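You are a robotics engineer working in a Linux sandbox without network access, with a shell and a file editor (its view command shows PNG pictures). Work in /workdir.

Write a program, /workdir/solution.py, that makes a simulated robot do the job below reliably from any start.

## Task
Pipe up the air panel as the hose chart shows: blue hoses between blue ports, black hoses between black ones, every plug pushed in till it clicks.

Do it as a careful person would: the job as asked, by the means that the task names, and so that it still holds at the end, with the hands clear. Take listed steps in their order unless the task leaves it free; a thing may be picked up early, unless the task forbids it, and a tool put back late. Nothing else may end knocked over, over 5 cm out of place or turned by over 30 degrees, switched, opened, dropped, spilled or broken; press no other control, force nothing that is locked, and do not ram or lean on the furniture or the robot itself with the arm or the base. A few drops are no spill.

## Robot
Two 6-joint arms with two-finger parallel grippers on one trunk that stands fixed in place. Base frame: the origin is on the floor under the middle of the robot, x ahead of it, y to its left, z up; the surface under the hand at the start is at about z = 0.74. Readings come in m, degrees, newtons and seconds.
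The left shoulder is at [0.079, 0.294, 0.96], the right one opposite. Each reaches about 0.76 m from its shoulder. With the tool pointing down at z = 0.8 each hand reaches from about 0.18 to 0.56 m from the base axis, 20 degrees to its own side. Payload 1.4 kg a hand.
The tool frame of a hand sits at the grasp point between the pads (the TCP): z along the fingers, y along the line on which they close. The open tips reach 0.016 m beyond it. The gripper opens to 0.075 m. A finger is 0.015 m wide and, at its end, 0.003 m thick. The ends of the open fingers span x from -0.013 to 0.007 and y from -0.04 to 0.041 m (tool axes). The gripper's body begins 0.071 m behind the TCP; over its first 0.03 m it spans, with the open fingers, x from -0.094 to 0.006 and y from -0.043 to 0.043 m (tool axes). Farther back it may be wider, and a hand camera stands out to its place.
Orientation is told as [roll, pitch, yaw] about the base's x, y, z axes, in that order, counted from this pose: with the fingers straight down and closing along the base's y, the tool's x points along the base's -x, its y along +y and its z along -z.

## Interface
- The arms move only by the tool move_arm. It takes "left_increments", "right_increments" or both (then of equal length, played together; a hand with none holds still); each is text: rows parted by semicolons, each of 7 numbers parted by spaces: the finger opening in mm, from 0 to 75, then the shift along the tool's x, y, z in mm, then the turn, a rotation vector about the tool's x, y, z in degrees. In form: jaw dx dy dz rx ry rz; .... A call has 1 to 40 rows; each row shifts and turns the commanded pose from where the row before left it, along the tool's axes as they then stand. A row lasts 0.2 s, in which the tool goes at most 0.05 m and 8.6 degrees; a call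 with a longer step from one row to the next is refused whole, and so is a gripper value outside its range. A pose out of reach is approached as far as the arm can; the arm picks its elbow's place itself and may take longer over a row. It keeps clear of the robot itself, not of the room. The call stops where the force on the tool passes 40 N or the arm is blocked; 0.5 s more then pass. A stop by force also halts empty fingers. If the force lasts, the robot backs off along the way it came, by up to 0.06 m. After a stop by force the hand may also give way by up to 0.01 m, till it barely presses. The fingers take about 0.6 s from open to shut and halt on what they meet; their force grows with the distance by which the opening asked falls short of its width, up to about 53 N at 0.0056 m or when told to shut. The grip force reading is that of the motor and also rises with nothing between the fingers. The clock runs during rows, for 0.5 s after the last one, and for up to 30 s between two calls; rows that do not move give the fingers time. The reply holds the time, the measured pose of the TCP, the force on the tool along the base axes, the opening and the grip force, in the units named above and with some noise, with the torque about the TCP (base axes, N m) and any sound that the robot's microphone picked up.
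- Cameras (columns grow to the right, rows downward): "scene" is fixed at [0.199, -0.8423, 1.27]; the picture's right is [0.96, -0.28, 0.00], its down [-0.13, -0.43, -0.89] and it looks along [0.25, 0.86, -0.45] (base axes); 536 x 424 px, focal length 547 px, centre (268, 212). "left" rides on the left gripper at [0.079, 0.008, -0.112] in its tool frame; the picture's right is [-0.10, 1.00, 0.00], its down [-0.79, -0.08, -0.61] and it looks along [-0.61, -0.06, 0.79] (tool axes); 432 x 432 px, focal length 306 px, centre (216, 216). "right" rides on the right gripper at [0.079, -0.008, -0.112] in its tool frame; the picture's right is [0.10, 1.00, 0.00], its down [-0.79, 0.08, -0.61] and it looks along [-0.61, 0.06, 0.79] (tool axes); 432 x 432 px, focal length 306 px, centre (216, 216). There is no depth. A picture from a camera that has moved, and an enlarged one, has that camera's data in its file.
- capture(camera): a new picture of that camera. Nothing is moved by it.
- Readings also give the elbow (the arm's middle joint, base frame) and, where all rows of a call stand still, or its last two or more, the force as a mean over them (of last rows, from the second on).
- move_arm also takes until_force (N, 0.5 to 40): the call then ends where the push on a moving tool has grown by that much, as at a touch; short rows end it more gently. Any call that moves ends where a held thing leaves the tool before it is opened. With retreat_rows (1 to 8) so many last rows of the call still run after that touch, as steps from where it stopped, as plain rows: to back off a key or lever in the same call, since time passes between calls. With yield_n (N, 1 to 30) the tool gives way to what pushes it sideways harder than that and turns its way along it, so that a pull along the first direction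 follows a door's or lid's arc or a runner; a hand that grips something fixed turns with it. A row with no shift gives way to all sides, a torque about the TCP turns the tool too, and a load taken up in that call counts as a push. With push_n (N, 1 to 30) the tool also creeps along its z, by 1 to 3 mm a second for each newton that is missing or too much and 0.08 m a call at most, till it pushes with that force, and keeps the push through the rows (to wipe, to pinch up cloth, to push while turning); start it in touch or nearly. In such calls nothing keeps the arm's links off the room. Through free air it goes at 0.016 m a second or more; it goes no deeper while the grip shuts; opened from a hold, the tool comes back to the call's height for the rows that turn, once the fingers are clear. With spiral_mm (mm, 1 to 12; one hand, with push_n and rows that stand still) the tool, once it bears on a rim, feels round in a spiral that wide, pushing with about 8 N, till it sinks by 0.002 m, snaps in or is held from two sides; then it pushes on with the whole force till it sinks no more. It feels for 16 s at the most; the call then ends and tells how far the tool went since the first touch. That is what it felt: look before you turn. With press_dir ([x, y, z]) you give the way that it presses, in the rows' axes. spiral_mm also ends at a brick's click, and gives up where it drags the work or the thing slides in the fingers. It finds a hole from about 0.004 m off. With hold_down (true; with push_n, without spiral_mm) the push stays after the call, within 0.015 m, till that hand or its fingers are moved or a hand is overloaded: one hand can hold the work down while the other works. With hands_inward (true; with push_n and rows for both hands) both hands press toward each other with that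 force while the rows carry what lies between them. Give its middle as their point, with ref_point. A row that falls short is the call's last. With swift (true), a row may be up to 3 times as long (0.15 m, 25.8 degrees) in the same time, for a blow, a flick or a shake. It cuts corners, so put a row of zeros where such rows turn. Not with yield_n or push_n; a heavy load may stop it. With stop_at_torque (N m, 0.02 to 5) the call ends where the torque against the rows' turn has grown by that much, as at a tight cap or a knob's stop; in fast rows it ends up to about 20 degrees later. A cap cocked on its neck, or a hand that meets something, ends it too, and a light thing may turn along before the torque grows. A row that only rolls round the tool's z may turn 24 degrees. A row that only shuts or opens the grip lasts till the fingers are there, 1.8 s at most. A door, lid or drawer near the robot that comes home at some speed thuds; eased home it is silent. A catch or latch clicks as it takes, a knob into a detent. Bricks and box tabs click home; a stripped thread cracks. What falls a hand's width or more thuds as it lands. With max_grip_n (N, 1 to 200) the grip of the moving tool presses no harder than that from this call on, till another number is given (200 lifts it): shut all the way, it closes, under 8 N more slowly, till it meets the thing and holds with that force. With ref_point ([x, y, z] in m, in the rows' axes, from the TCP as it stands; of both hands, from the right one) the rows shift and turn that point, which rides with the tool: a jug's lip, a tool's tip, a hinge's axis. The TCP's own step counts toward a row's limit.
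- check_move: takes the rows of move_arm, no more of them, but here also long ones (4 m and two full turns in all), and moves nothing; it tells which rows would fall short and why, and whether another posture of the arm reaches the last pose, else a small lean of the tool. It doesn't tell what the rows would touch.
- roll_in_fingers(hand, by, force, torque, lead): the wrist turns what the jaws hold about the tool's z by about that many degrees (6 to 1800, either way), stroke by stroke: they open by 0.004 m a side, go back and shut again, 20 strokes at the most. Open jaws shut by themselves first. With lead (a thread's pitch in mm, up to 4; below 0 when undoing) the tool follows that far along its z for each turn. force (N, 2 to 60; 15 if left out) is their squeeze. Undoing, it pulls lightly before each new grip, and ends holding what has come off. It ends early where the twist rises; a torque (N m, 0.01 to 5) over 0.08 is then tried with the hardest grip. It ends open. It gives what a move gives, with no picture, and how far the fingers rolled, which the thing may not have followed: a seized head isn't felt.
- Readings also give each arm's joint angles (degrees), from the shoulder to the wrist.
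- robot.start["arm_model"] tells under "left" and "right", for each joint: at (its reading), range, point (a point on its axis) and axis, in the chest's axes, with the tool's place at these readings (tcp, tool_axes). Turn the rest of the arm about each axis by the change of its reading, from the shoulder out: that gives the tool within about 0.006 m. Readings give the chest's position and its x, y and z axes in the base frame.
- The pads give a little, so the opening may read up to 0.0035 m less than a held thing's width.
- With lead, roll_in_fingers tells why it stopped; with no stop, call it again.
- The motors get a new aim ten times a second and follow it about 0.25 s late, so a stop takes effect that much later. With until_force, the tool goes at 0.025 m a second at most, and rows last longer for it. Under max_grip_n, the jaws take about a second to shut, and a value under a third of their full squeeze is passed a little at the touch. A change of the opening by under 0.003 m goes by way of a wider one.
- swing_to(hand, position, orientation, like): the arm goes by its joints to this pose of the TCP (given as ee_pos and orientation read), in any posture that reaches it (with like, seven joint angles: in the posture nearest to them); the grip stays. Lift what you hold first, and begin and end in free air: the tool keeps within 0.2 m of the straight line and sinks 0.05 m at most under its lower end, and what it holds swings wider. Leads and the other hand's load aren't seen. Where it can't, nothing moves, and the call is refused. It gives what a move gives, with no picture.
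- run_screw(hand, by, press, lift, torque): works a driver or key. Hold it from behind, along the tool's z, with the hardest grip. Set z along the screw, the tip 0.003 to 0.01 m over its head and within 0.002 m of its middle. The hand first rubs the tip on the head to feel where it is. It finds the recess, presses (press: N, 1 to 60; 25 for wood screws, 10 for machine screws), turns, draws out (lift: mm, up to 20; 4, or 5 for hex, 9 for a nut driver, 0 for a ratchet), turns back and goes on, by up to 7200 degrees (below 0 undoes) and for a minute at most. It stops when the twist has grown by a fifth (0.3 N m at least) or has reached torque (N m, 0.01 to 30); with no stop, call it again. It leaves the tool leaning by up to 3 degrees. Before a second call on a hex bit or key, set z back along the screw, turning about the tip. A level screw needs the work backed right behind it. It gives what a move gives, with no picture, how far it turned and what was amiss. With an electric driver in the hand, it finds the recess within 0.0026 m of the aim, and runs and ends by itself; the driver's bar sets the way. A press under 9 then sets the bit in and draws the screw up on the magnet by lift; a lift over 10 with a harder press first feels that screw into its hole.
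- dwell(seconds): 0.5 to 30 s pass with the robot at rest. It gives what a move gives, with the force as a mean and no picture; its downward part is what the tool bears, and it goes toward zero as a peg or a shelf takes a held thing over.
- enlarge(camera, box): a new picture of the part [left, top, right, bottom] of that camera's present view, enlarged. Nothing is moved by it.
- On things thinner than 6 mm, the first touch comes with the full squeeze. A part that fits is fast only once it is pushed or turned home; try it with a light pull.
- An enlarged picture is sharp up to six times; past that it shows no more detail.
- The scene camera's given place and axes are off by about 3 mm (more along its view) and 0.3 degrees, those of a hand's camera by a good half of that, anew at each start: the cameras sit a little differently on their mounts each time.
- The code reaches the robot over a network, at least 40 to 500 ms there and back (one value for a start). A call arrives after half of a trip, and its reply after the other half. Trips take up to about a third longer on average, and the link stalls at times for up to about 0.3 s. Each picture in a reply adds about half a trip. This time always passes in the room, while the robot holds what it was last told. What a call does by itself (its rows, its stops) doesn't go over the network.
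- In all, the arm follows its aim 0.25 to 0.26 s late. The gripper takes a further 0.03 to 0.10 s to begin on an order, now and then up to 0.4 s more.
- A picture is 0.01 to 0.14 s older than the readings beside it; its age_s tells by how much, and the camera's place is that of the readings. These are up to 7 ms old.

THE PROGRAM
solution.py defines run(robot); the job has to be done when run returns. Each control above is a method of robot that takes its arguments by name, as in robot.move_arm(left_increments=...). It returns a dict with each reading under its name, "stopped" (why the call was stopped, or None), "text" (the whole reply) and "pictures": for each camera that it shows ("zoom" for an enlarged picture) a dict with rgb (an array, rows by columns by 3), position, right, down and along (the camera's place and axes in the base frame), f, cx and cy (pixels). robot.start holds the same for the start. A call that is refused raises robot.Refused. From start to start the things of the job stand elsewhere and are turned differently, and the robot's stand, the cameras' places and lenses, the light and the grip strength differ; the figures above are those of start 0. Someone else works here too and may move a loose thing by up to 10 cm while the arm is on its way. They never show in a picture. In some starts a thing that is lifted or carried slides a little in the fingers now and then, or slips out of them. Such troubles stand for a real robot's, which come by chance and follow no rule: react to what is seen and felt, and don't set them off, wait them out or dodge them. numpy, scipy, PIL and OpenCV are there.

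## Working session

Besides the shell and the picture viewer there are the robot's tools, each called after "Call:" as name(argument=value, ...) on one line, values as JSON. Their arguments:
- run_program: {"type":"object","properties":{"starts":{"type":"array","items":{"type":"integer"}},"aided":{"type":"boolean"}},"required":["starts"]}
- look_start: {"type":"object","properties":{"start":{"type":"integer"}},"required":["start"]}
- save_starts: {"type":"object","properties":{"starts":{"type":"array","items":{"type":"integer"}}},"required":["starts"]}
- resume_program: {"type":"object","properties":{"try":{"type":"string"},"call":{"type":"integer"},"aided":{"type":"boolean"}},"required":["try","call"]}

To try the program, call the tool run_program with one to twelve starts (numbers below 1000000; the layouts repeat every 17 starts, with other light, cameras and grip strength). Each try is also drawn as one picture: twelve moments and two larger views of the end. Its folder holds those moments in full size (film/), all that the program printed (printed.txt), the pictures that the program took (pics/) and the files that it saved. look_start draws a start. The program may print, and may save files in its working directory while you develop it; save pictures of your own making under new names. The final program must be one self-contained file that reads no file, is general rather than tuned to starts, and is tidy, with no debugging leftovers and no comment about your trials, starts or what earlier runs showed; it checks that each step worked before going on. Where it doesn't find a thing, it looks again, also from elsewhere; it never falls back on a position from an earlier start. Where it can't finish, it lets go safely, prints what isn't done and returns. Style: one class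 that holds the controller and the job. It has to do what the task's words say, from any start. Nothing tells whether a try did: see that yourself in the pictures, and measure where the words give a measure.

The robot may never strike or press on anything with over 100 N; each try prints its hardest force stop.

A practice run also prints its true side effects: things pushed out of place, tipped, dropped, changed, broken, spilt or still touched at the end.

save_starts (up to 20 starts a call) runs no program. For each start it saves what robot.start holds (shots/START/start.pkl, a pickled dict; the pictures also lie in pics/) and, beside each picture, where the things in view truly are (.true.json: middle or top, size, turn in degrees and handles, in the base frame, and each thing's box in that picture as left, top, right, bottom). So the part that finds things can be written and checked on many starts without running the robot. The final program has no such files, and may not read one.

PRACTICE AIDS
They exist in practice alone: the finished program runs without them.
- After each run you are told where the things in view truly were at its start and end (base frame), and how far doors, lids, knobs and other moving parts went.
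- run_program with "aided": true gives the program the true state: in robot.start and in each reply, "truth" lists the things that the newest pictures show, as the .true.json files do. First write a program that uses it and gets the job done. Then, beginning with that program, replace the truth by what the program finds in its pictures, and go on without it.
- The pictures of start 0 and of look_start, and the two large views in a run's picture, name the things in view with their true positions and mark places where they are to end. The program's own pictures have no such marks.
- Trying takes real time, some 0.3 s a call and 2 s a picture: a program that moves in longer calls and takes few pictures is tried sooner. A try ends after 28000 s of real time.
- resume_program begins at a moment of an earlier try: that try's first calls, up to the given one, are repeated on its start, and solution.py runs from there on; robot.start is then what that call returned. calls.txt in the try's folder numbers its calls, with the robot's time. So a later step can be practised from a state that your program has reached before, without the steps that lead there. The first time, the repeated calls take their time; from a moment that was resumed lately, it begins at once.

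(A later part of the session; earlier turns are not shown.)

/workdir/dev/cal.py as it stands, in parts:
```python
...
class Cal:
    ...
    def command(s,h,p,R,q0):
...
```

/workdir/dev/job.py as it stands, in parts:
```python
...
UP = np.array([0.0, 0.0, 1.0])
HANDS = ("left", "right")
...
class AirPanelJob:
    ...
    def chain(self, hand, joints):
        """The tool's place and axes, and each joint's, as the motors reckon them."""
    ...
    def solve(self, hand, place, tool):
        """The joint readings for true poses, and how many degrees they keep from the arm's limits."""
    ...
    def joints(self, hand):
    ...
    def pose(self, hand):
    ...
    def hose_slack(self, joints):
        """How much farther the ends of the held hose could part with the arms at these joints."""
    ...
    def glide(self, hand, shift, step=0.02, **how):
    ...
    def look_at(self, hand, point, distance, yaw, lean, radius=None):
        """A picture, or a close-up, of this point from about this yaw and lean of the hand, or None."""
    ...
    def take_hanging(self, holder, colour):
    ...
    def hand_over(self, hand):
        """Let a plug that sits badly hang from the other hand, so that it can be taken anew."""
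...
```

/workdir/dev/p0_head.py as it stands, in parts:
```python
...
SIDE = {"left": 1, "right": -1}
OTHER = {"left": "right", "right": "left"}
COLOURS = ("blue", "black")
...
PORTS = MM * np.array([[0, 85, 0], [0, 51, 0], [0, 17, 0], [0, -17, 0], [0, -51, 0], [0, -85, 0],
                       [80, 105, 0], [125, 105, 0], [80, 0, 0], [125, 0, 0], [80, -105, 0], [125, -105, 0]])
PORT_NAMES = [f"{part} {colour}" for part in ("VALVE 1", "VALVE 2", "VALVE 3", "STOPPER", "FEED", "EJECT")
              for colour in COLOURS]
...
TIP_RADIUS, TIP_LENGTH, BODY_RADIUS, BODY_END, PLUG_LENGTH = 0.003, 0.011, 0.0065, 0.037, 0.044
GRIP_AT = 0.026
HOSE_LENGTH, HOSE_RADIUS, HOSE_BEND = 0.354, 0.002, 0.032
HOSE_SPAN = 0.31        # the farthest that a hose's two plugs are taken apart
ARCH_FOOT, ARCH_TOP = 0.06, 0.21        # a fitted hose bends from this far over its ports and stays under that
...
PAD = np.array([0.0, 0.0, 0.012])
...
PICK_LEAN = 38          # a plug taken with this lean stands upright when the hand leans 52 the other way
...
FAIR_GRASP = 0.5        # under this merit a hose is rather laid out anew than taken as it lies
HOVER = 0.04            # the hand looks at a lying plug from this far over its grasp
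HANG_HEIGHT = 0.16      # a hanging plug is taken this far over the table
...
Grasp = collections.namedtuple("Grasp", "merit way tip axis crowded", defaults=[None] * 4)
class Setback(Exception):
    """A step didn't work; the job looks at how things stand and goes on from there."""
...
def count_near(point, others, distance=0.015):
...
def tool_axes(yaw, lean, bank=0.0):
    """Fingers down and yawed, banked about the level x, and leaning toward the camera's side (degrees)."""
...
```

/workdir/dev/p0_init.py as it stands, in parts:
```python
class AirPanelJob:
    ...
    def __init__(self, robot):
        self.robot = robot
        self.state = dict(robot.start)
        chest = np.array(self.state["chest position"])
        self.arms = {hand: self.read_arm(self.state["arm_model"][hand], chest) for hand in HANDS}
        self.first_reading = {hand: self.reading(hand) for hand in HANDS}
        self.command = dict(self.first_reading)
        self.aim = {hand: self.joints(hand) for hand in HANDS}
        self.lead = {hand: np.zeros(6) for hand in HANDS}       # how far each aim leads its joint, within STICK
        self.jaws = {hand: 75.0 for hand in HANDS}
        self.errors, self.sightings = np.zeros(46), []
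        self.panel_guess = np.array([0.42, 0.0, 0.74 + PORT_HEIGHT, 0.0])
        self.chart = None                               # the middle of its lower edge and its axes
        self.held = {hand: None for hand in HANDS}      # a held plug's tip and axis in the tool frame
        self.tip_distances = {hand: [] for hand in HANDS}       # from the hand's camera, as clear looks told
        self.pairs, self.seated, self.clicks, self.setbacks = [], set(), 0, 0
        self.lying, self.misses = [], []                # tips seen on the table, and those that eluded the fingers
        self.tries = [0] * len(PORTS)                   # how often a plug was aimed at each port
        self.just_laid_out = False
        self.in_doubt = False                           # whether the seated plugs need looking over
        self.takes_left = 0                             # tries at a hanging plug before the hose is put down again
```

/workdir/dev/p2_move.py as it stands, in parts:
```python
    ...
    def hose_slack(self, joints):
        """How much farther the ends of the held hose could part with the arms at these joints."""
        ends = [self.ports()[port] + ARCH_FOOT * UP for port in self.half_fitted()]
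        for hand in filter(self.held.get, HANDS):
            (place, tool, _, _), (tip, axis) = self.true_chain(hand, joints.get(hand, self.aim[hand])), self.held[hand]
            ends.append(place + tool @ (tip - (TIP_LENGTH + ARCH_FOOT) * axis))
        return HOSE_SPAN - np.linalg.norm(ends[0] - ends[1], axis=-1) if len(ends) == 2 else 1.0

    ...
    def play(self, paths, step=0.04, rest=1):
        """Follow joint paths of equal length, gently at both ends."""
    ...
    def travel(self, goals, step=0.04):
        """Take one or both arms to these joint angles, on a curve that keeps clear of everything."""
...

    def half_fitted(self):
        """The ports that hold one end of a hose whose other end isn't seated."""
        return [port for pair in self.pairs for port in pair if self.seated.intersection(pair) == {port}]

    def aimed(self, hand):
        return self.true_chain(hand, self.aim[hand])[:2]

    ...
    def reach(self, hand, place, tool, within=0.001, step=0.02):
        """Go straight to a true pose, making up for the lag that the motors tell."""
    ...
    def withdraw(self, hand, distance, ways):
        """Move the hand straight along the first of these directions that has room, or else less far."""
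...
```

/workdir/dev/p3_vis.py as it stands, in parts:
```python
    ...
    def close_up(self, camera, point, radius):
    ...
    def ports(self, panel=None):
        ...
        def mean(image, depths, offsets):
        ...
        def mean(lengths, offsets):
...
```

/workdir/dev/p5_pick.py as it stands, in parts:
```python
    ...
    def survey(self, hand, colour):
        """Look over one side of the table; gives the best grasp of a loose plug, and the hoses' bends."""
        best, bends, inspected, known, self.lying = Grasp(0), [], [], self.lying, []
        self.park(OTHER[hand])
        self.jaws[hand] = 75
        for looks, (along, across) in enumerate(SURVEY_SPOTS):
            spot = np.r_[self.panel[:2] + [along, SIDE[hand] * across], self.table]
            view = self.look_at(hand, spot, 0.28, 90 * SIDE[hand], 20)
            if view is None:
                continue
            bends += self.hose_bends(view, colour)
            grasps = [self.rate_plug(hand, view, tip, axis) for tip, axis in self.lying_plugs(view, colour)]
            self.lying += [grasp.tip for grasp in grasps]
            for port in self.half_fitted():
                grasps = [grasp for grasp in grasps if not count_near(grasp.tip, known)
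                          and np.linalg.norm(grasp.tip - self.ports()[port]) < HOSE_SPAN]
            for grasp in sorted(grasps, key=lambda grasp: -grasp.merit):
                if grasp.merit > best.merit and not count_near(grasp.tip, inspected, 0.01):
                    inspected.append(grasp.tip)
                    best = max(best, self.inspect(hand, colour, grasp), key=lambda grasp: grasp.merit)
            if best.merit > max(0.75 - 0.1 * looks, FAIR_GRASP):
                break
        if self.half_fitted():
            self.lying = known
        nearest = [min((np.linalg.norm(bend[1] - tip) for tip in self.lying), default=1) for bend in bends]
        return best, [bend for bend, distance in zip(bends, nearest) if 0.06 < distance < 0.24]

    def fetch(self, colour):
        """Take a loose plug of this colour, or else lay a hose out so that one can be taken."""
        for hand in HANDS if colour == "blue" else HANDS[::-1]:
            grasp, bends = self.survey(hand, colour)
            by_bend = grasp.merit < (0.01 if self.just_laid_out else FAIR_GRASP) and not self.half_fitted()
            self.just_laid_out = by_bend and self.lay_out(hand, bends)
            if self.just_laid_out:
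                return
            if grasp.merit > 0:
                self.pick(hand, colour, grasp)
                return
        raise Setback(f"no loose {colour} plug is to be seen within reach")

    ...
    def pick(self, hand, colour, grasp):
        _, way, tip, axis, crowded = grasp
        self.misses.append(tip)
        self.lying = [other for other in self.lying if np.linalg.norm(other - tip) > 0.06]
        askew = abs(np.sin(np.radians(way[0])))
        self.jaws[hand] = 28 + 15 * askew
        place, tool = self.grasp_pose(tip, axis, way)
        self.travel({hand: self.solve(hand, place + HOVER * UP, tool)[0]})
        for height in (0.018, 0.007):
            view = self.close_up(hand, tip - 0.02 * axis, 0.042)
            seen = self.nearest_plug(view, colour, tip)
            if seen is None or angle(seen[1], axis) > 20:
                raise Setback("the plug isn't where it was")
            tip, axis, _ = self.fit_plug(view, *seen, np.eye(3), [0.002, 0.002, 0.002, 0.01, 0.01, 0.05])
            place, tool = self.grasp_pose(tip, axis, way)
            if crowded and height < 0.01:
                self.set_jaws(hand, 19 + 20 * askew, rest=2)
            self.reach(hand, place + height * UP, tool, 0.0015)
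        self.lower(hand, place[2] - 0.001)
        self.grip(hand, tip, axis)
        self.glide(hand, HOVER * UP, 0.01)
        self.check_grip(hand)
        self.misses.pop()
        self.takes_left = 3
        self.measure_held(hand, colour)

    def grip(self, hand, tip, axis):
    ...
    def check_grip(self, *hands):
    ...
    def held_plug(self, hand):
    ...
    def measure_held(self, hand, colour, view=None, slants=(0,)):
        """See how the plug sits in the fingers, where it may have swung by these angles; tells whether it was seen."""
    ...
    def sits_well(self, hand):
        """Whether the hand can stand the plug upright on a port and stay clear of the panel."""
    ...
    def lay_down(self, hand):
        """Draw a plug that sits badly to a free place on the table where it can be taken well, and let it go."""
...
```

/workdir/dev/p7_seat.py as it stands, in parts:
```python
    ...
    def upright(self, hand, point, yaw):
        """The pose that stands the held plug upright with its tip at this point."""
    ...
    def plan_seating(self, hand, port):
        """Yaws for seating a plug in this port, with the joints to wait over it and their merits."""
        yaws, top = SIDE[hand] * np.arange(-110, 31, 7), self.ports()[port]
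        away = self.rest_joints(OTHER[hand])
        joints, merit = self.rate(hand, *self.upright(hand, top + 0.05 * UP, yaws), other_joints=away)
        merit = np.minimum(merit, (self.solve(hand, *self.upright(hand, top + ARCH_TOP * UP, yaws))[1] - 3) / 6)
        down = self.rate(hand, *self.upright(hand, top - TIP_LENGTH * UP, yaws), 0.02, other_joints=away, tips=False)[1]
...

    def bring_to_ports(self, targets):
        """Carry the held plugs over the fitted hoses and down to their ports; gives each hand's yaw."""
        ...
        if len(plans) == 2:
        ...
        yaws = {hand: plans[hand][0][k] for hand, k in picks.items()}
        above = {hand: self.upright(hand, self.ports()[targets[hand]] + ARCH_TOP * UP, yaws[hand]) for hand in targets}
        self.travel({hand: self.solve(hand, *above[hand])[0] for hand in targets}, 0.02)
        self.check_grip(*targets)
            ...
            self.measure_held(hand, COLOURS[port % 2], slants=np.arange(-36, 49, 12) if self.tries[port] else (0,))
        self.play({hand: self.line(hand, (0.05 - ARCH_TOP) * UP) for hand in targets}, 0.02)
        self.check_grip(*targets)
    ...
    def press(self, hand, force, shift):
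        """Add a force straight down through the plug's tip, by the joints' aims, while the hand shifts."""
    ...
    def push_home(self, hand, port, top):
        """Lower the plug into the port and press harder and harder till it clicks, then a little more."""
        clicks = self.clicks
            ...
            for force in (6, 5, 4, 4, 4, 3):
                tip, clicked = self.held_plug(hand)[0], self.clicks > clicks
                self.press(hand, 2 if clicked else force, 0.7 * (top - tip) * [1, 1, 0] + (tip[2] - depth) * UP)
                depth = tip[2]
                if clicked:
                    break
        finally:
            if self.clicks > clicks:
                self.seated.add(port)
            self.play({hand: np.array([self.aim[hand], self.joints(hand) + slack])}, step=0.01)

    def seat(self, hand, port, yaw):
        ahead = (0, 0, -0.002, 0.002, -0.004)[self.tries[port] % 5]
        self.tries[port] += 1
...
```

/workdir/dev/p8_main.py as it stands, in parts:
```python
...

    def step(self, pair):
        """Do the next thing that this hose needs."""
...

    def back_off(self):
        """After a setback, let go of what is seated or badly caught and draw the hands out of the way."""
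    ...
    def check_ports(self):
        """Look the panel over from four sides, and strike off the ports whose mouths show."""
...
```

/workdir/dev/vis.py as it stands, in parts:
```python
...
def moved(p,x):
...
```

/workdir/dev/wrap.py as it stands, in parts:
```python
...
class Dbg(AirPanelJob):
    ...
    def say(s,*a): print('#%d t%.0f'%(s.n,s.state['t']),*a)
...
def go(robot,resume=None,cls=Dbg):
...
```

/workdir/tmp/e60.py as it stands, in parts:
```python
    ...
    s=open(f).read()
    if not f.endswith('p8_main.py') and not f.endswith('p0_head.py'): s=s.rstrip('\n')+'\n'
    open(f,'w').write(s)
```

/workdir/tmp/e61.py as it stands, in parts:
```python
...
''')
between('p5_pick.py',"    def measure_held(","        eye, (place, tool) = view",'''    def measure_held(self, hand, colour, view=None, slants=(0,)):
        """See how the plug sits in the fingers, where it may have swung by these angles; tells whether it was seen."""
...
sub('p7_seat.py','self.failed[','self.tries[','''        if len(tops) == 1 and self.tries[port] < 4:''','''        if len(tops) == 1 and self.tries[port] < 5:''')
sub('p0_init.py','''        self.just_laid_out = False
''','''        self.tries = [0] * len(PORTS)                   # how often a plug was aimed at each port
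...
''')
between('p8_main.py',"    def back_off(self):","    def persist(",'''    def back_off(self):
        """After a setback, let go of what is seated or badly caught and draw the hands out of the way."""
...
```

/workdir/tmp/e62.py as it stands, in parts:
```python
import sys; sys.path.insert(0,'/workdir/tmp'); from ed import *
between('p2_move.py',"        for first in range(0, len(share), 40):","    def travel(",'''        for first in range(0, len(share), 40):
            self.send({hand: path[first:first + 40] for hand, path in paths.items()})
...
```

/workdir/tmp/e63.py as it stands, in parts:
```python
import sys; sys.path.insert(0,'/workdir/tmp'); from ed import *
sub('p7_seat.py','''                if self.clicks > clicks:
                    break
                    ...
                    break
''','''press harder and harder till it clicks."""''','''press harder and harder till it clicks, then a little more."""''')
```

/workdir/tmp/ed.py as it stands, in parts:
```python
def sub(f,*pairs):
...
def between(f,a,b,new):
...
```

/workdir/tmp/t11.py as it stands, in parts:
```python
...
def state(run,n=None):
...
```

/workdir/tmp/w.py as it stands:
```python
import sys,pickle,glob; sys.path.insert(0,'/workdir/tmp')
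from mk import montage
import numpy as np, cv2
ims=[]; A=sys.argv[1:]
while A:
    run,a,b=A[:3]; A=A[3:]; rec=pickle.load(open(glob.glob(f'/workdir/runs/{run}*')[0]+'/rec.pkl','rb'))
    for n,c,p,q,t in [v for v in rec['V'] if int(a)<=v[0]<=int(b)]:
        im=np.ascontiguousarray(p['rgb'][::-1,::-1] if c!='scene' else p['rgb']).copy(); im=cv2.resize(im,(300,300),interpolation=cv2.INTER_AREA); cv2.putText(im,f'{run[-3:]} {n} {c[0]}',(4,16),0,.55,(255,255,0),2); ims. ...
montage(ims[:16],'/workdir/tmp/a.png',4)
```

View /workdir/tmp/a.png

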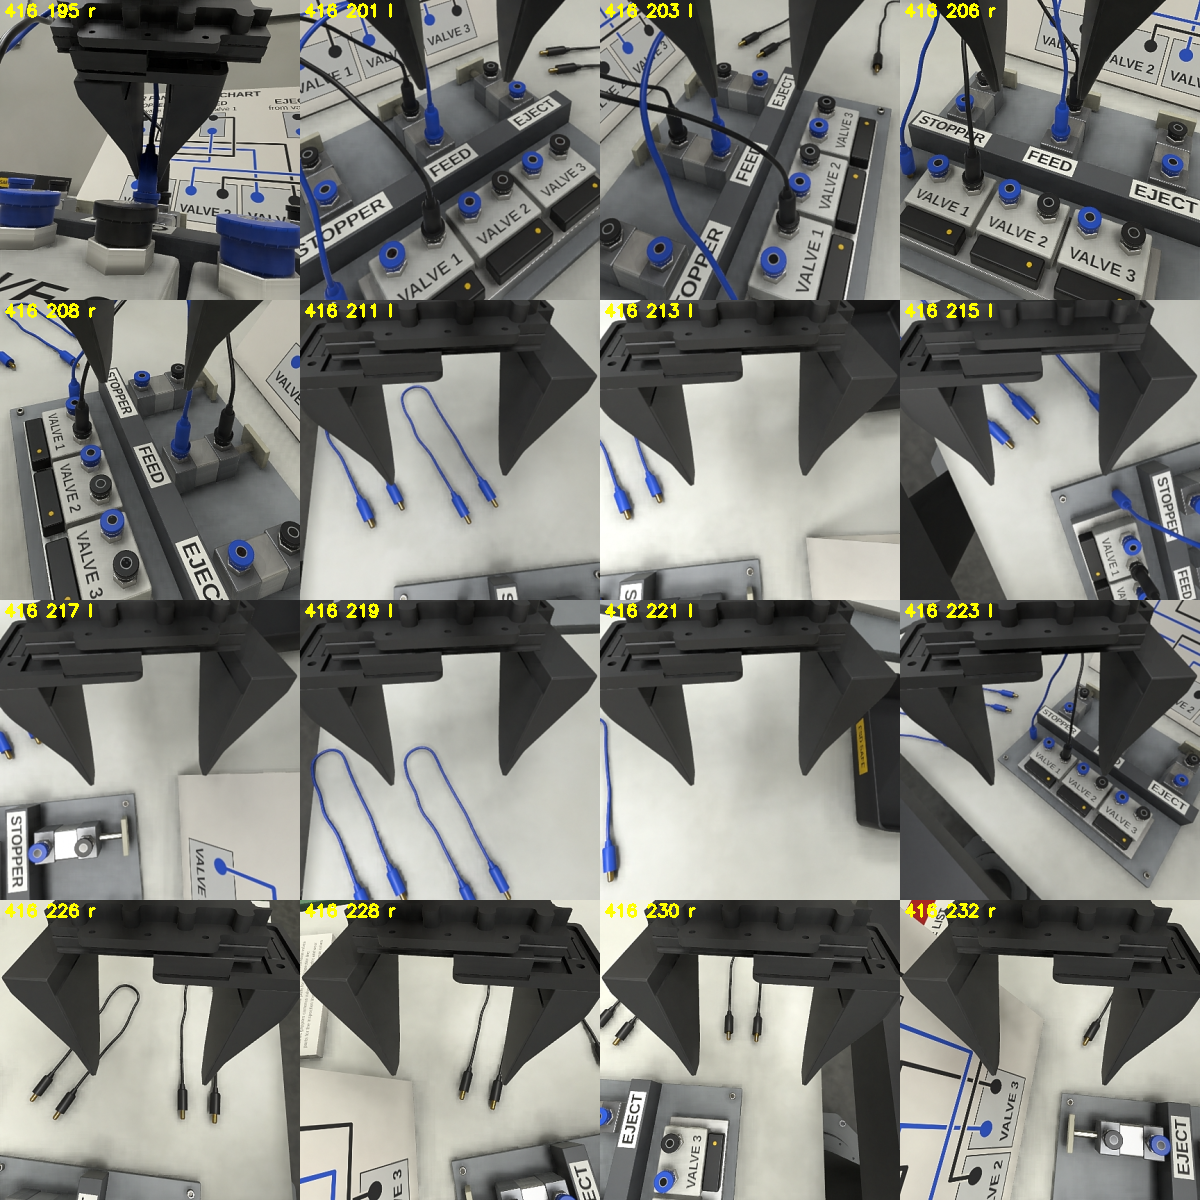

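```bash
cd /workdir; cat tmp/res.sh; cat tmp/stub.py; cat dev/wrap.py; sed -n 160,170p runs/038_start3416/calls.txt | cut -c1-400
```

```text
#!/bin/bash
printf "import sys; sys.path.insert(0,'/workdir/dev')\nimport wrap\ndef run(robot): wrap.go(robot,('$1',$2))\n" > /workdir/solution.py
import sys; sys.path.insert(0,'/workdir/dev')
import wrap
def run(robot): wrap.go(robot)
"""Development wrapper: logs calls, records pictures and state, compares with the truth."""
import sys,os,pickle,traceback,copy
from job import *
np.set_printoptions(precision=4,suppress=True,linewidth=200,legacy='1.25')
def mm(v): return np.round(np.asarray(v)*1000,1)
class Dbg(AirPanelJob):
    def __init__(s,robot):
        super().__init__(robot); s.V=[]; s.n=0; s.snaps={}; s.truth=[]; s.depth=0
    def snapshot(s):
        return copy.deepcopy({k:getattr(s,k) for k in s.__dict__ if k not in('robot','V','snaps','state','sightings','arms','depth','find_panel','calibrate')})
    def call(s,name,**k):
        r=super().call(name,**k); s.n+=1
        if r.get('truth'): s.truth=r['truth']
        if name in('capture','enlarge'):
            c=k['camera']; s.V.append((s.n,c,r['pictures']['zoom' if name=='enlarge' else c],None if c=='scene' else s.joints(c),r.get('truth')))
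        lag=max([np.linalg.norm(s.reading(h)[0]-s.command[h][0]) for h in HANDS if h+'_increments' in k] or [0])
        if lag>.02 and not getattr(s,'pushing',0): s.say('LAG %.0f'%(lag*1000),[f.name for f in traceback.extract_stack()[-5:-2]],*[(h,'aim',np.degrees(s.aim[h]).round(),'is',np.degrees(s.joints(h)).round()) for h in HANDS if h+'_increments' in k])
        if name=='move_arm':
            E={k:str(v)[:400] for k,v in r.items() if k not in s.robot.start and k!='heard'}
            if E: print(s.n,E,file=open('text.log','a'))
            if lag>.02: print(s.n,r['text'],file=open('full.log','a'))
        if r.get('stopped') or r.get('heard'): s.say('  !!',name,r.get('stopped'),r.get('heard'))
        with open('calls.log','a') as f:
            print(s.n,'%.1f'%s.state['t'],name,*['| %s %s lag %s F %s w %.1f'%(h[0],s.pose(h)[0].round(3),mm(s.reading(h)[0]-s.command[h][0]),s.state[h+'_ft_force'],s.state[h+'_width']*1000) for h in HANDS if h+'_increments' in k],r.get('heard') or '',file=f)
        return r
    def say(s,*a): print('#%d t%.0f'%(s.n,s.state['t']),*a)
    def vs(s,plug):
        if plug is None: return 'None'
        c=plug[0]-0.022*plug[1]; T=[t for t in s.truth if 'plug' in t['name']]
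        if not T or min(np.linalg.norm(c-t['centre']) for t in T)>.025: return 'c %s ax %s'%(c.round(3),plug[1].round(2))
        t=min(T,key=lambda t:np.linalg.norm(c-t['centre']))
        return 'c %s err %s tilt %.0f/%s'%(c.round(3),mm(c-t['centre']),angle(plug[1],-UP),t['tilt'])
    def plug_near(s,view,colour,tip,axis,reach,tilt,held=False):
        r=super().plug_near(view,colour,tip,axis,reach,tilt,held)
        if not held: s.say('  hanging',s.vs(r),'moved',None if r is None else mm(r[0]-tip))
        return r
    def measure_held(s,hand,colour,view=None,**k):
        r=super().measure_held(hand,colour,view,**k); t,a=s.held[hand]
        s.say("  held",hand,r,len(s.tip_distances[hand]),'tip',mm(t),'ang %.1f side %.1f'%(np.degrees(np.arctan2(a[2],a[0])),np.degrees(a[1])),'out %.1f'%((t-PAD)@a*1000),'off %.1f'%(np.cross(t-PAD,a)[1]*1000),s.vs(s.held_plug(hand))); return r
    def fit_port(s,view,p):
        r=super().fit_port(view,p); s.say('  port',None if r is None else (r.round(4),mm(r-p))); return r
    def follow_hose(s,*a):
        r=super().follow_hose(*a); s.trace=(len(r[1])//9,round(r[1][-1]-r[1][0])); return r
    def inspect(s,hand,colour,g):
        s.trace=None; r=super().inspect(hand,colour,g)
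        s.say(' JUDGE',hand,r.tip.round(3),'%.2f -> %.2f'%(g.merit,r.merit),'moved %.0f turned %.0f'%(np.linalg.norm(r.tip-g.tip)*1000,angle(r.axis,g.axis)),r.crowded,s.trace)
        return r
    def lay_out(s,hand,bends):
        s.say(' NOTE lay_out',len(bends)); r=super().lay_out(hand,bends); s.say(' NOTE done',r,s.misses[-1:] and s.misses[-1].round(3)); return r
    def push_home(s,hand,port,top):
        g=s.held_plug(hand)[0]-top; n=s.n; T=s.true_plug(s.held_plug(hand)); s.pushing=1; miss=super().push_home(hand,port,top); r=port in s.seated; s.pushing=0; o=''
        if r and s.truth:
            s.capture(hand); U=s.true_plug(s.held_plug(hand)); yaw=heading(s.pose(hand)[1][:,2]); o='true miss (ahead,left) %s tilt %s'%(mm((T['centre']-g-np.array(U['centre']))@turn(np.radians(yaw)*UP))[:2],T['tilt'])
        s.say(' pushed',hand,r,'calls',s.n-n,'gap',mm(g),o); return miss
    def true_plug(s,plug):
        c=plug[0]-0.022*plug[1]; T=[t for t in s.truth if 'plug' in t['name']]
        return min(T,key=lambda t:np.linalg.norm(c-t['centre'])) if T else None
    def survey(s,*a):
        r=super().survey(*a); b=r[0]; s.say(' survey',a[0],'%.2f'%b[0],*((b[1],s.vs(b[2:4]),'head %.0f crowd %s'%(heading(b[3]),b[4])) if b[0] else ()),'bends',len(r[1])); return r
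    def grip(s,hand,tip,axis):
        super().grip(hand,tip,axis); s.say(' grip',hand,s.vs((tip,axis)),'w',s.state[hand+'_width'])
    def lay_down(s,h):
        super().lay_down(h); s.say(' laid',s.pose(h)[0].round(3))
    def plan_meeting(s,h):
        r=super().plan_meeting(h); p,R=s.true_chain(h,r[0])[:2]; s.say(' meeting',r[1].round(3),'holder',p.round(3),'yaw %.0f'%heading(R[:,2]),'bend %.0f'%angle(R@s.held[h][1],UP)); return r
    def bring_to_ports(s,t):
        r=super().bring_to_ports(t); s.say(' at ports',t,r); return r
    def step(s,pair):
        for k in s.seated:
            for t in s.truth:
                if 'plug' in t['name'] and np.linalg.norm((t['centre']-s.ports()[k])[:2])<.015 and (t['centre'][2]>.8085 or t['tilt']>5): s.say('LOOSE',k,t['centre'],t['tilt'])
        s.snaps[s.n]=s.snapshot(); s.say('STEP',pair,'held',[h for h in HANDS if s.held[h]],'seated',sorted(s.seated)); return super().step(pair)
    def check_ports(s):
        a=set(s.seated); s.snaps[s.n]=s.snapshot(); n=s.n; s.mouths=[]; super().check_ports(); s.say(' CHECK from',n,'struck',a-s.seated,'mouths',s.mouths); s.mouths=None
    def port_middle(s,view,point,blue,reach):
        r=super().port_middle(view,point,blue,reach)
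        if r is not None and getattr(s,'mouths',None) is not None: s.mouths.append((s.n,point.round(3)))
        return r
    def read_chart(s):
        if getattr(s,'pairs_',None): return s.pairs_
        s.pairs_=super().read_chart(); s.say('chart',s.pairs_,'panel',s.panel,[len(x[3]) for x in s.sightings]); return s.pairs_
def go(robot,resume=None,cls=Dbg):
    sys.stdout=open('log.txt','w',buffering=1)
    if resume:
        run,n=resume; rec=pickle.load(open(f'/workdir/runs/{run}/rec.pkl','rb')); now=dict(robot.start)
        class Rb:
            start=rec['start']
            def __getattr__(s,k): return getattr(robot,k)
        j=cls(Rb()); j.__dict__.update(rec['snaps'][n]); j.state.update(now); j.find_panel=j.calibrate=lambda:None
    else: j=cls(robot)
    try: j.run()
    except Exception: traceback.print_exc(file=sys.stdout)
    finally:
        j.say('END seated',sorted(j.seated))
        pickle.dump(dict(start=j.robot.start,last=j.snapshot() if not resume else None,V=j.V,snaps=j.snaps,errors=j.errors,guess=j.panel_guess),open('rec.pkl','wb'))
160 280.7 s move_arm
161 282.4 s move_arm
162 284.0 s move_arm
163 285.1 s move_arm
164 287.9 s move_arm
165 289.9 s move_arm
166 294.5 s move_arm
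167 298.2 s move_arm
168 299.6 s move_arm
169 299.9 s enlarge
170 303.1 s move_arm
```

```bash
cd /workdir; cat > solution.py <<'E'
import sys; sys.path.insert(0,'/workdir/dev')
import wrap
from wrap import *
class X(Dbg):
    def run(s):
        for h in HANDS:
            s.aim[h]=s.joints(h); s.command[h]=s.chain(h,s.aim[h])[:2]
        s.held['left']=None; s.jaws['left']=28; s.seated.add(0)
        c=s.ports()[[0,8]].mean(0)+.1*UP
        s.close_up('scene',c,.2)
        s.look_at('left',c,.45,-30,-20)
        s.close_up('left',c,.2)
        for k in range(4):
            s.glide('right',.04*UP,.015)
            s.say(s.state['right_ft_force'],s.hose_slack({}))
            s.close_up('scene',c,.2); s.close_up('left',c,.2)
def run(robot): wrap.go(robot,('038_start3416',139),X)
E
grep -n "def close_up" -A16 dev/p3_vis.py
```

```text
29:    def close_up(self, camera, point, radius):
30-        view = self.lens(camera)
31-        size = np.array(view["rgb"].shape[1::-1])
32-        half = view["f"] * radius / np.linalg.norm(point - view["position"])
33-        half = np.clip(half / size[1], 1 / 12, 0.49) * size
34-        middle = np.clip(project(view, point), half, size - half)
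35-        box = [int(round(v)) for v in (*(middle - half), *(middle + half))]
36-        return self.calibrated(camera, self.call("enlarge", camera=camera, box=box)["pictures"]["zoom"])
37-
38-    # ---------------------------------------------------------------- the panel and the calibration
39-
40-    def ports(self, panel=None):
41-        panel = self.panel if panel is None else panel
42-        return PORTS @ turn(panel[3] * UP).T + panel[:3]
43-
44-    @property
45-    def panel(self):
```

Call:
resume_program(try="038_start3416", call=166, aided=true)

```text
start 3416: the program ran to its end; ended at 308 s after 16 calls; force stops 1, the hardest at 42 N; side effects: blue hose b is still touched; blue hose is still touched; picture: runs/039_start3416/film.png
truly, at the start (base frame, m): blue air hose middle [0.223, 0.271, 0.743]; blue hose plug middle [0.252, 0.164, 0.746], turned -159.0 degrees; blue hose plug middle [0.288, 0.181, 0.746], turned -157.0 degrees; black air hose middle [0.29, -0.417, 0.743]; black hose plug middle [0.271, -0.308, 0.746], turned 1.0 degrees; black hose plug middle [0.311, -0.308, 0.746], turned 3.0 degrees; blue air hose middle [0.343, 0.266, 0.743]; blue hose plug middle [0.369, 0.158, 0.746], turned -161.0 degrees; blue hose plug middle [0.406, 0.174, 0.746], turned -158.0 degrees; black air hose middle [0.361, -0.419, 0.743]; black hose plug middle [0.347, -0.309, 0.746], turned 5.0 degrees; black hose plug middle [0.387, -0.312, 0.746], turned -3.0 degrees; blue air hose middle [0.482, 0.258, 0.743]; blue hose plug middle [0.482, 0.147, 0.746], turned -174.0 degrees; blue hose plug middle [0.522, 0.154, 0.746], turned -172.0 degrees; black air hose middle [0.432, -0.396, 0.743]
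truly, at the end (base frame, m): blue air hose middle [0.223, 0.271, 0.743]; blue hose plug middle [0.252, 0.164, 0.746], turned -159.0 degrees; blue hose plug middle [0.288, 0.181, 0.746], turned -157.0 degrees; black air hose middle [0.293, -0.417, 0.743]; black hose plug middle [0.271, -0.308, 0.747], turned 0.0 degrees; black hose plug middle [0.311, -0.308, 0.746], turned -178.0 degrees; blue air hose middle [0.343, 0.266, 0.743]; blue hose plug middle [0.369, 0.158, 0.746], turned -161.0 degrees; blue hose plug middle [0.406, 0.174, 0.746], turned -158.0 degrees; black air hose middle [0.427, -0.023, 0.908]; black hose plug middle [0.476, -0.07, 0.807], turned 54.0 degrees; black hose plug middle [0.35, -0.019, 0.807], turned 59.0 degrees; blue air hose middle [0.406, -0.034, 1.065]; blue hose plug middle [0.397, -0.004, 0.907], turned 174.0 degrees; blue hose plug middle [0.424, -0.07, 1.029], turned 137.0 degrees; black air hose middle [0.432, -0.396, 0.743]
```

```bash
cd /workdir; cat runs/039_start3416/log.txt; python3 tmp/w.py 039_start3416 0 100
```

```text
#144 t300 [0.5, -0.4, -4.7] 0.15452295483763376
#147 t303 LAG 21 ['run', 'glide', 'play'] ('right', 'aim', array([ 40.,  -0., 127.,  -5., 114.,  17.]), 'is', array([ 40.,   0., 128.,  -2., 114.,  16.]))
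#147 t303 [-0.5, 2.3, -11.1] 0.12571765499361454
#150 t305 LAG 50 ['run', 'glide', 'play'] ('right', 'aim', array([ 40.,  -3., 121.,   5., 114.,  17.]), 'is', array([ 40.,  -2., 122.,  14., 112.,  14.]))
#150 t305   !! move_arm None pop
#150 t305 [-2.8, -0.7, -16.1] 0.09333054184056738
#153 t308 [0.6, 0.5, -4.8] 0.05874221779115141
#155 t308 END seated [0, 1, 9]Traceback (most recent call last):
  File "/workdir/tmp/w.py", line 9, in <module>
    montage(ims[:16],'/workdir/tmp/a.png',4)
    ~~~~~~~^^^^^^^^^^^^^^^^^^^^^^^^^^^^^^^^^
  File "/workdir/tmp/mk.py", line 6, in montage
    W=max(i.width for i in ims);H=max(i.height for i in ims)
ValueError: max() iterable argument is empty
```

View /workdir/tmp/a.png

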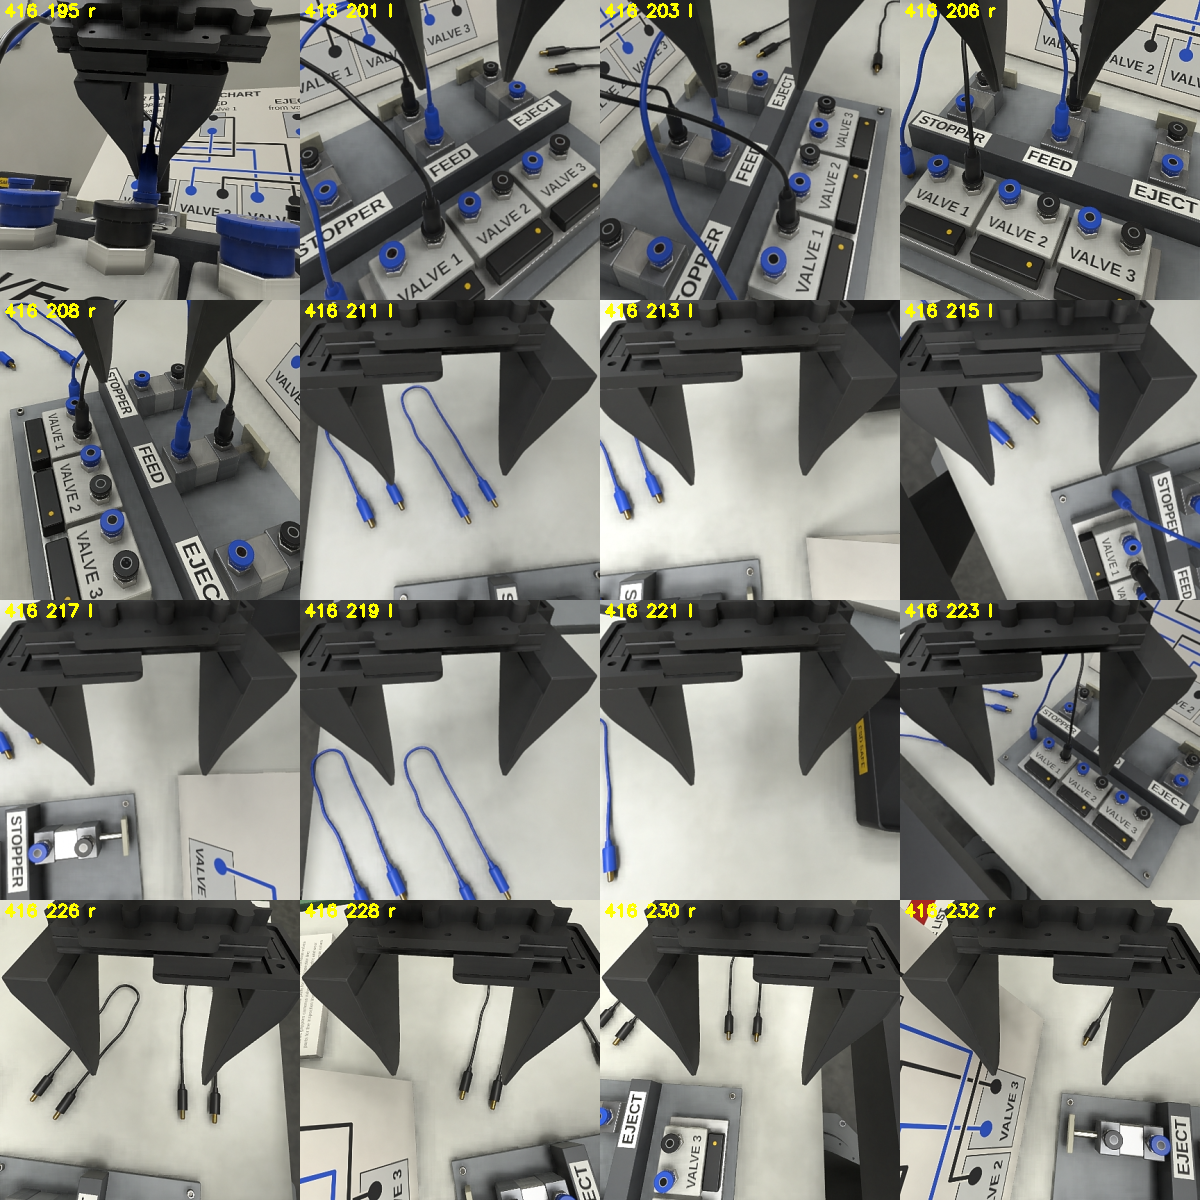

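```bash
cd /workdir; python3 tmp/w.py 039_start3416 139 200
```

```text
(no output)
```

View /workdir/tmp/a.png

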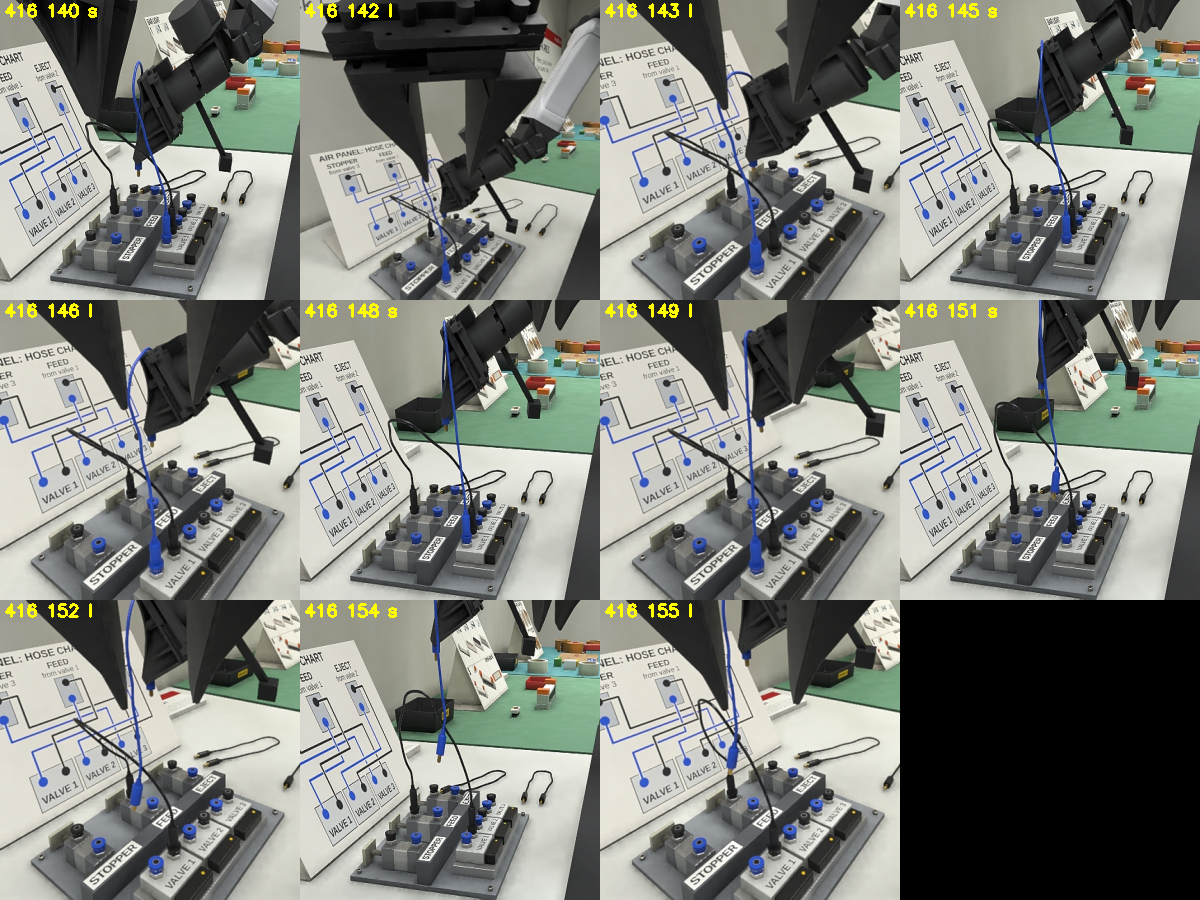

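```bash
cd /workdir
cat > tmp/e1.py <<'E'
import sys; sys.path.insert(0,'/workdir/tmp')
from ed import *
sub('p0_head.py','''HOVER = 0.04 ''','''WAIT_HEIGHT = 0.05      # a plug waits this far over its port
HOVER = 0.04 ''')
sub('p0_init.py','''        self.pairs, self.seated, self.clicks, self.setbacks = [], set(), 0, 0
''','''        self.pairs, self.pair, self.seated = [], (), set()      # each hose's ports, the present one's, the done
        self.clicks, self.setbacks = 0, 0
''')
sub('p2_move.py','''        ends = [self.ports()[port] + ARCH_FOOT * UP for port in self.half_fitted()]
''','''        ends = [self.ports()[port] + ARCH_FOOT * UP for port in self.seated.intersection(self.pair)]
''')
between('p2_move.py','    def half_fitted(self):','    def aimed(self','')
sub('p5_pick.py','''        best, bends, inspected, known, self.lying = Grasp(0), [], [], self.lying, []
''','''        best, bends, inspected, self.lying = Grasp(0), [], [], []
''','''            for port in self.half_fitted():
                grasps = [grasp for grasp in grasps if not count_near(grasp.tip, known)
                          and np.linalg.norm(grasp.tip - self.ports()[port]) < HOSE_SPAN]
''','','''        if self.half_fitted():
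            self.lying = known
''','',''' else FAIR_GRASP) and not self.half_fitted()
''',''' else FAIR_GRASP)
''','''        for port in self.half_fitted():
            slack = HOSE_SPAN - np.linalg.norm(tips - 0.07 * axes - self.ports()[port], axis=1)
            merit = np.minimum(merit, slack / 0.05)
''','','''        if self.half_fitted():
            behind[k] = self.solve(hand, places[k] + 0.03 * UP, tools[k])[0]
''','','''            self.reach(hand, place + height * UP, tool, 0.0015)
''','''            self.reach(hand, place + height * UP, tool, 0.0015)
            if self.pose(hand)[0][2] > place[2] + height + 0.012:
                raise Setback("something is in the hand's way")
''')
sub('p7_seat.py','''top + 0.05 * UP, yaws), other''','''top + WAIT_HEIGHT * UP, yaws), other''',
'''        above = {hand: self.upright(hand, self.ports()[targets[hand]] + ARCH_TOP * UP, yaws[hand]) for hand in targets}
''','''        height = self.carrying_height()
        above = {hand: self.upright(hand, self.ports()[targets[hand]] + height * UP, yaws[hand]) for hand in targets}
''','''(0.05 - ARCH_TOP) * UP''','''(WAIT_HEIGHT - height) * UP''',
'''    def bring_to_ports(self''','''    def carrying_height(self):
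        """How far over the ports a plug is moved.  A hose that is fast at one end would catch on a rising hand."""
        return WAIT_HEIGHT + 0.01 if self.seated.intersection(self.pair) else ARCH_TOP

    def bring_to_ports(self''',
'''till it clicks, then a little more."""''','''till it clicks."""''',
'''                tip, clicked = self.held_plug(hand)[0], self.clicks > clicks
                self.press(hand, 2 if clicked else force, 0.7 * (top - tip) * [1, 1, 0] + (tip[2] - depth) * UP)
                depth = tip[2]
                if clicked:
                    break
''','''                if self.clicks > clicks:
                    break
                tip = self.held_plug(hand)[0]
                self.press(hand, force, 0.7 * (top - tip) * [1, 1, 0] + (tip[2] - depth) * UP)
                depth = tip[2]
''')
open('/workdir/dev/p7_seat.py','a').write('''
    def unplug(self, hand, port):
        """Draw the seated end of a hose out again, so that its loose end can be hung up and taken."""
        tip, axis = self.ports()[port] - TIP_LENGTH * UP, -UP @ tool_axes(0, PICK_LEAN - 90)
        self.held[hand], self.jaws[hand] = (PAD + GRIP_AT * axis, axis), 28
        self.seated.remove(port)
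        yaws, _, merit = self.plan_seating(hand, port)
        place, tool = self.upright(hand, tip, yaws[merit.argmax()])
        self.seated.add(port)
        self.held[hand] = None
        self.tries[port] += 1
        behind = place - 0.04 * tool[:, 2]
        self.travel({hand: self.solve(hand, behind + (ARCH_TOP - 0.03) * UP, tool)[0]})
        self.reach(hand, behind, tool, 0.002)
        self.reach(hand, place, tool, step=0.008)
        self.grip(hand, tip, -UP)
        self.check_grip(hand)
        slack, start = self.aim[hand] - self.joints(hand), self.held_plug(hand)[0][2]
        for force in (8, 5, 5, 4, 4):
            self.press(hand, -force, 0.002 * UP)
            if self.held_plug(hand)[0][2] > start + TIP_LENGTH:
                break
        else:
            raise Setback(f"the plug doesn't come out of {PORT_NAMES[port]}")
        self.play({hand: np.array([self.aim[hand], self.joints(hand) + slack])}, step=0.01)
        self.seated.remove(port)
        self.in_doubt, self.takes_left = False, 3
        self.withdraw(hand, HOSE_LENGTH, UP + np.outer([0, 0.2], [-1, SIDE[hand], 0]))
        self.check_grip(hand)
        self.measure_held(hand, COLOURS[port % 2], slants=np.arange(-36, 49, 12))
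''')
between('p8_main.py','    def step(self, pair):','    def back_off(self','''    def step(self):
        """Do the next thing that the present hose needs."""
        ports = dict(zip(HANDS, sorted(self.pair, key=lambda port: -PORTS[port, 1])))
        targets = {hand: port for hand, port in ports.items() if port not in self.seated}
        holders, colour = [hand for hand in HANDS if self.held[hand]], COLOURS[self.pair[0] % 2]
        self.check_grip(*holders)
        awkward = [hand for hand in holders if not self.sits_well(hand) and (len(targets) == 2 or self.setbacks > 3)]
        if self.in_doubt and len(holders) < 2:
            self.check_ports()
        elif len(targets) == 1 and not holders:
            hand = OTHER[min(targets)]
            self.unplug(hand, ports[hand])
        elif len(targets) == 1 and awkward:
            self.release(holders[0])
        elif not holders:
            self.fetch(colour)
        elif len(holders) < len(targets) and (awkward or self.takes_left <= 0):
            self.lay_down(holders[0])
        elif len(holders) < len(targets):
            self.take_hanging(holders[0], colour)
        elif awkward:
            self.hand_over(awkward[0])
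        else:
            yaws = self.bring_to_ports(targets)
            for hand, port in targets.items():
                self.seat(hand, port, yaws[hand])

''')
E
sed -n 1,40p tmp/ed.py
```

```text
def sub(f,*pairs):
    p='/workdir/dev/'+f; s=open(p).read()
    for a,b in zip(pairs[::2],pairs[1::2]):
        assert a in s,a
        s=s.replace(a,b)
    open(p,'w').write(s)
def between(f,a,b,new):
    p='/workdir/dev/'+f; s=open(p).read(); i=s.index(a); j=s.index(b,i) if b else len(s)
    open(p,'w').write(s[:i]+new+s[j:])
```

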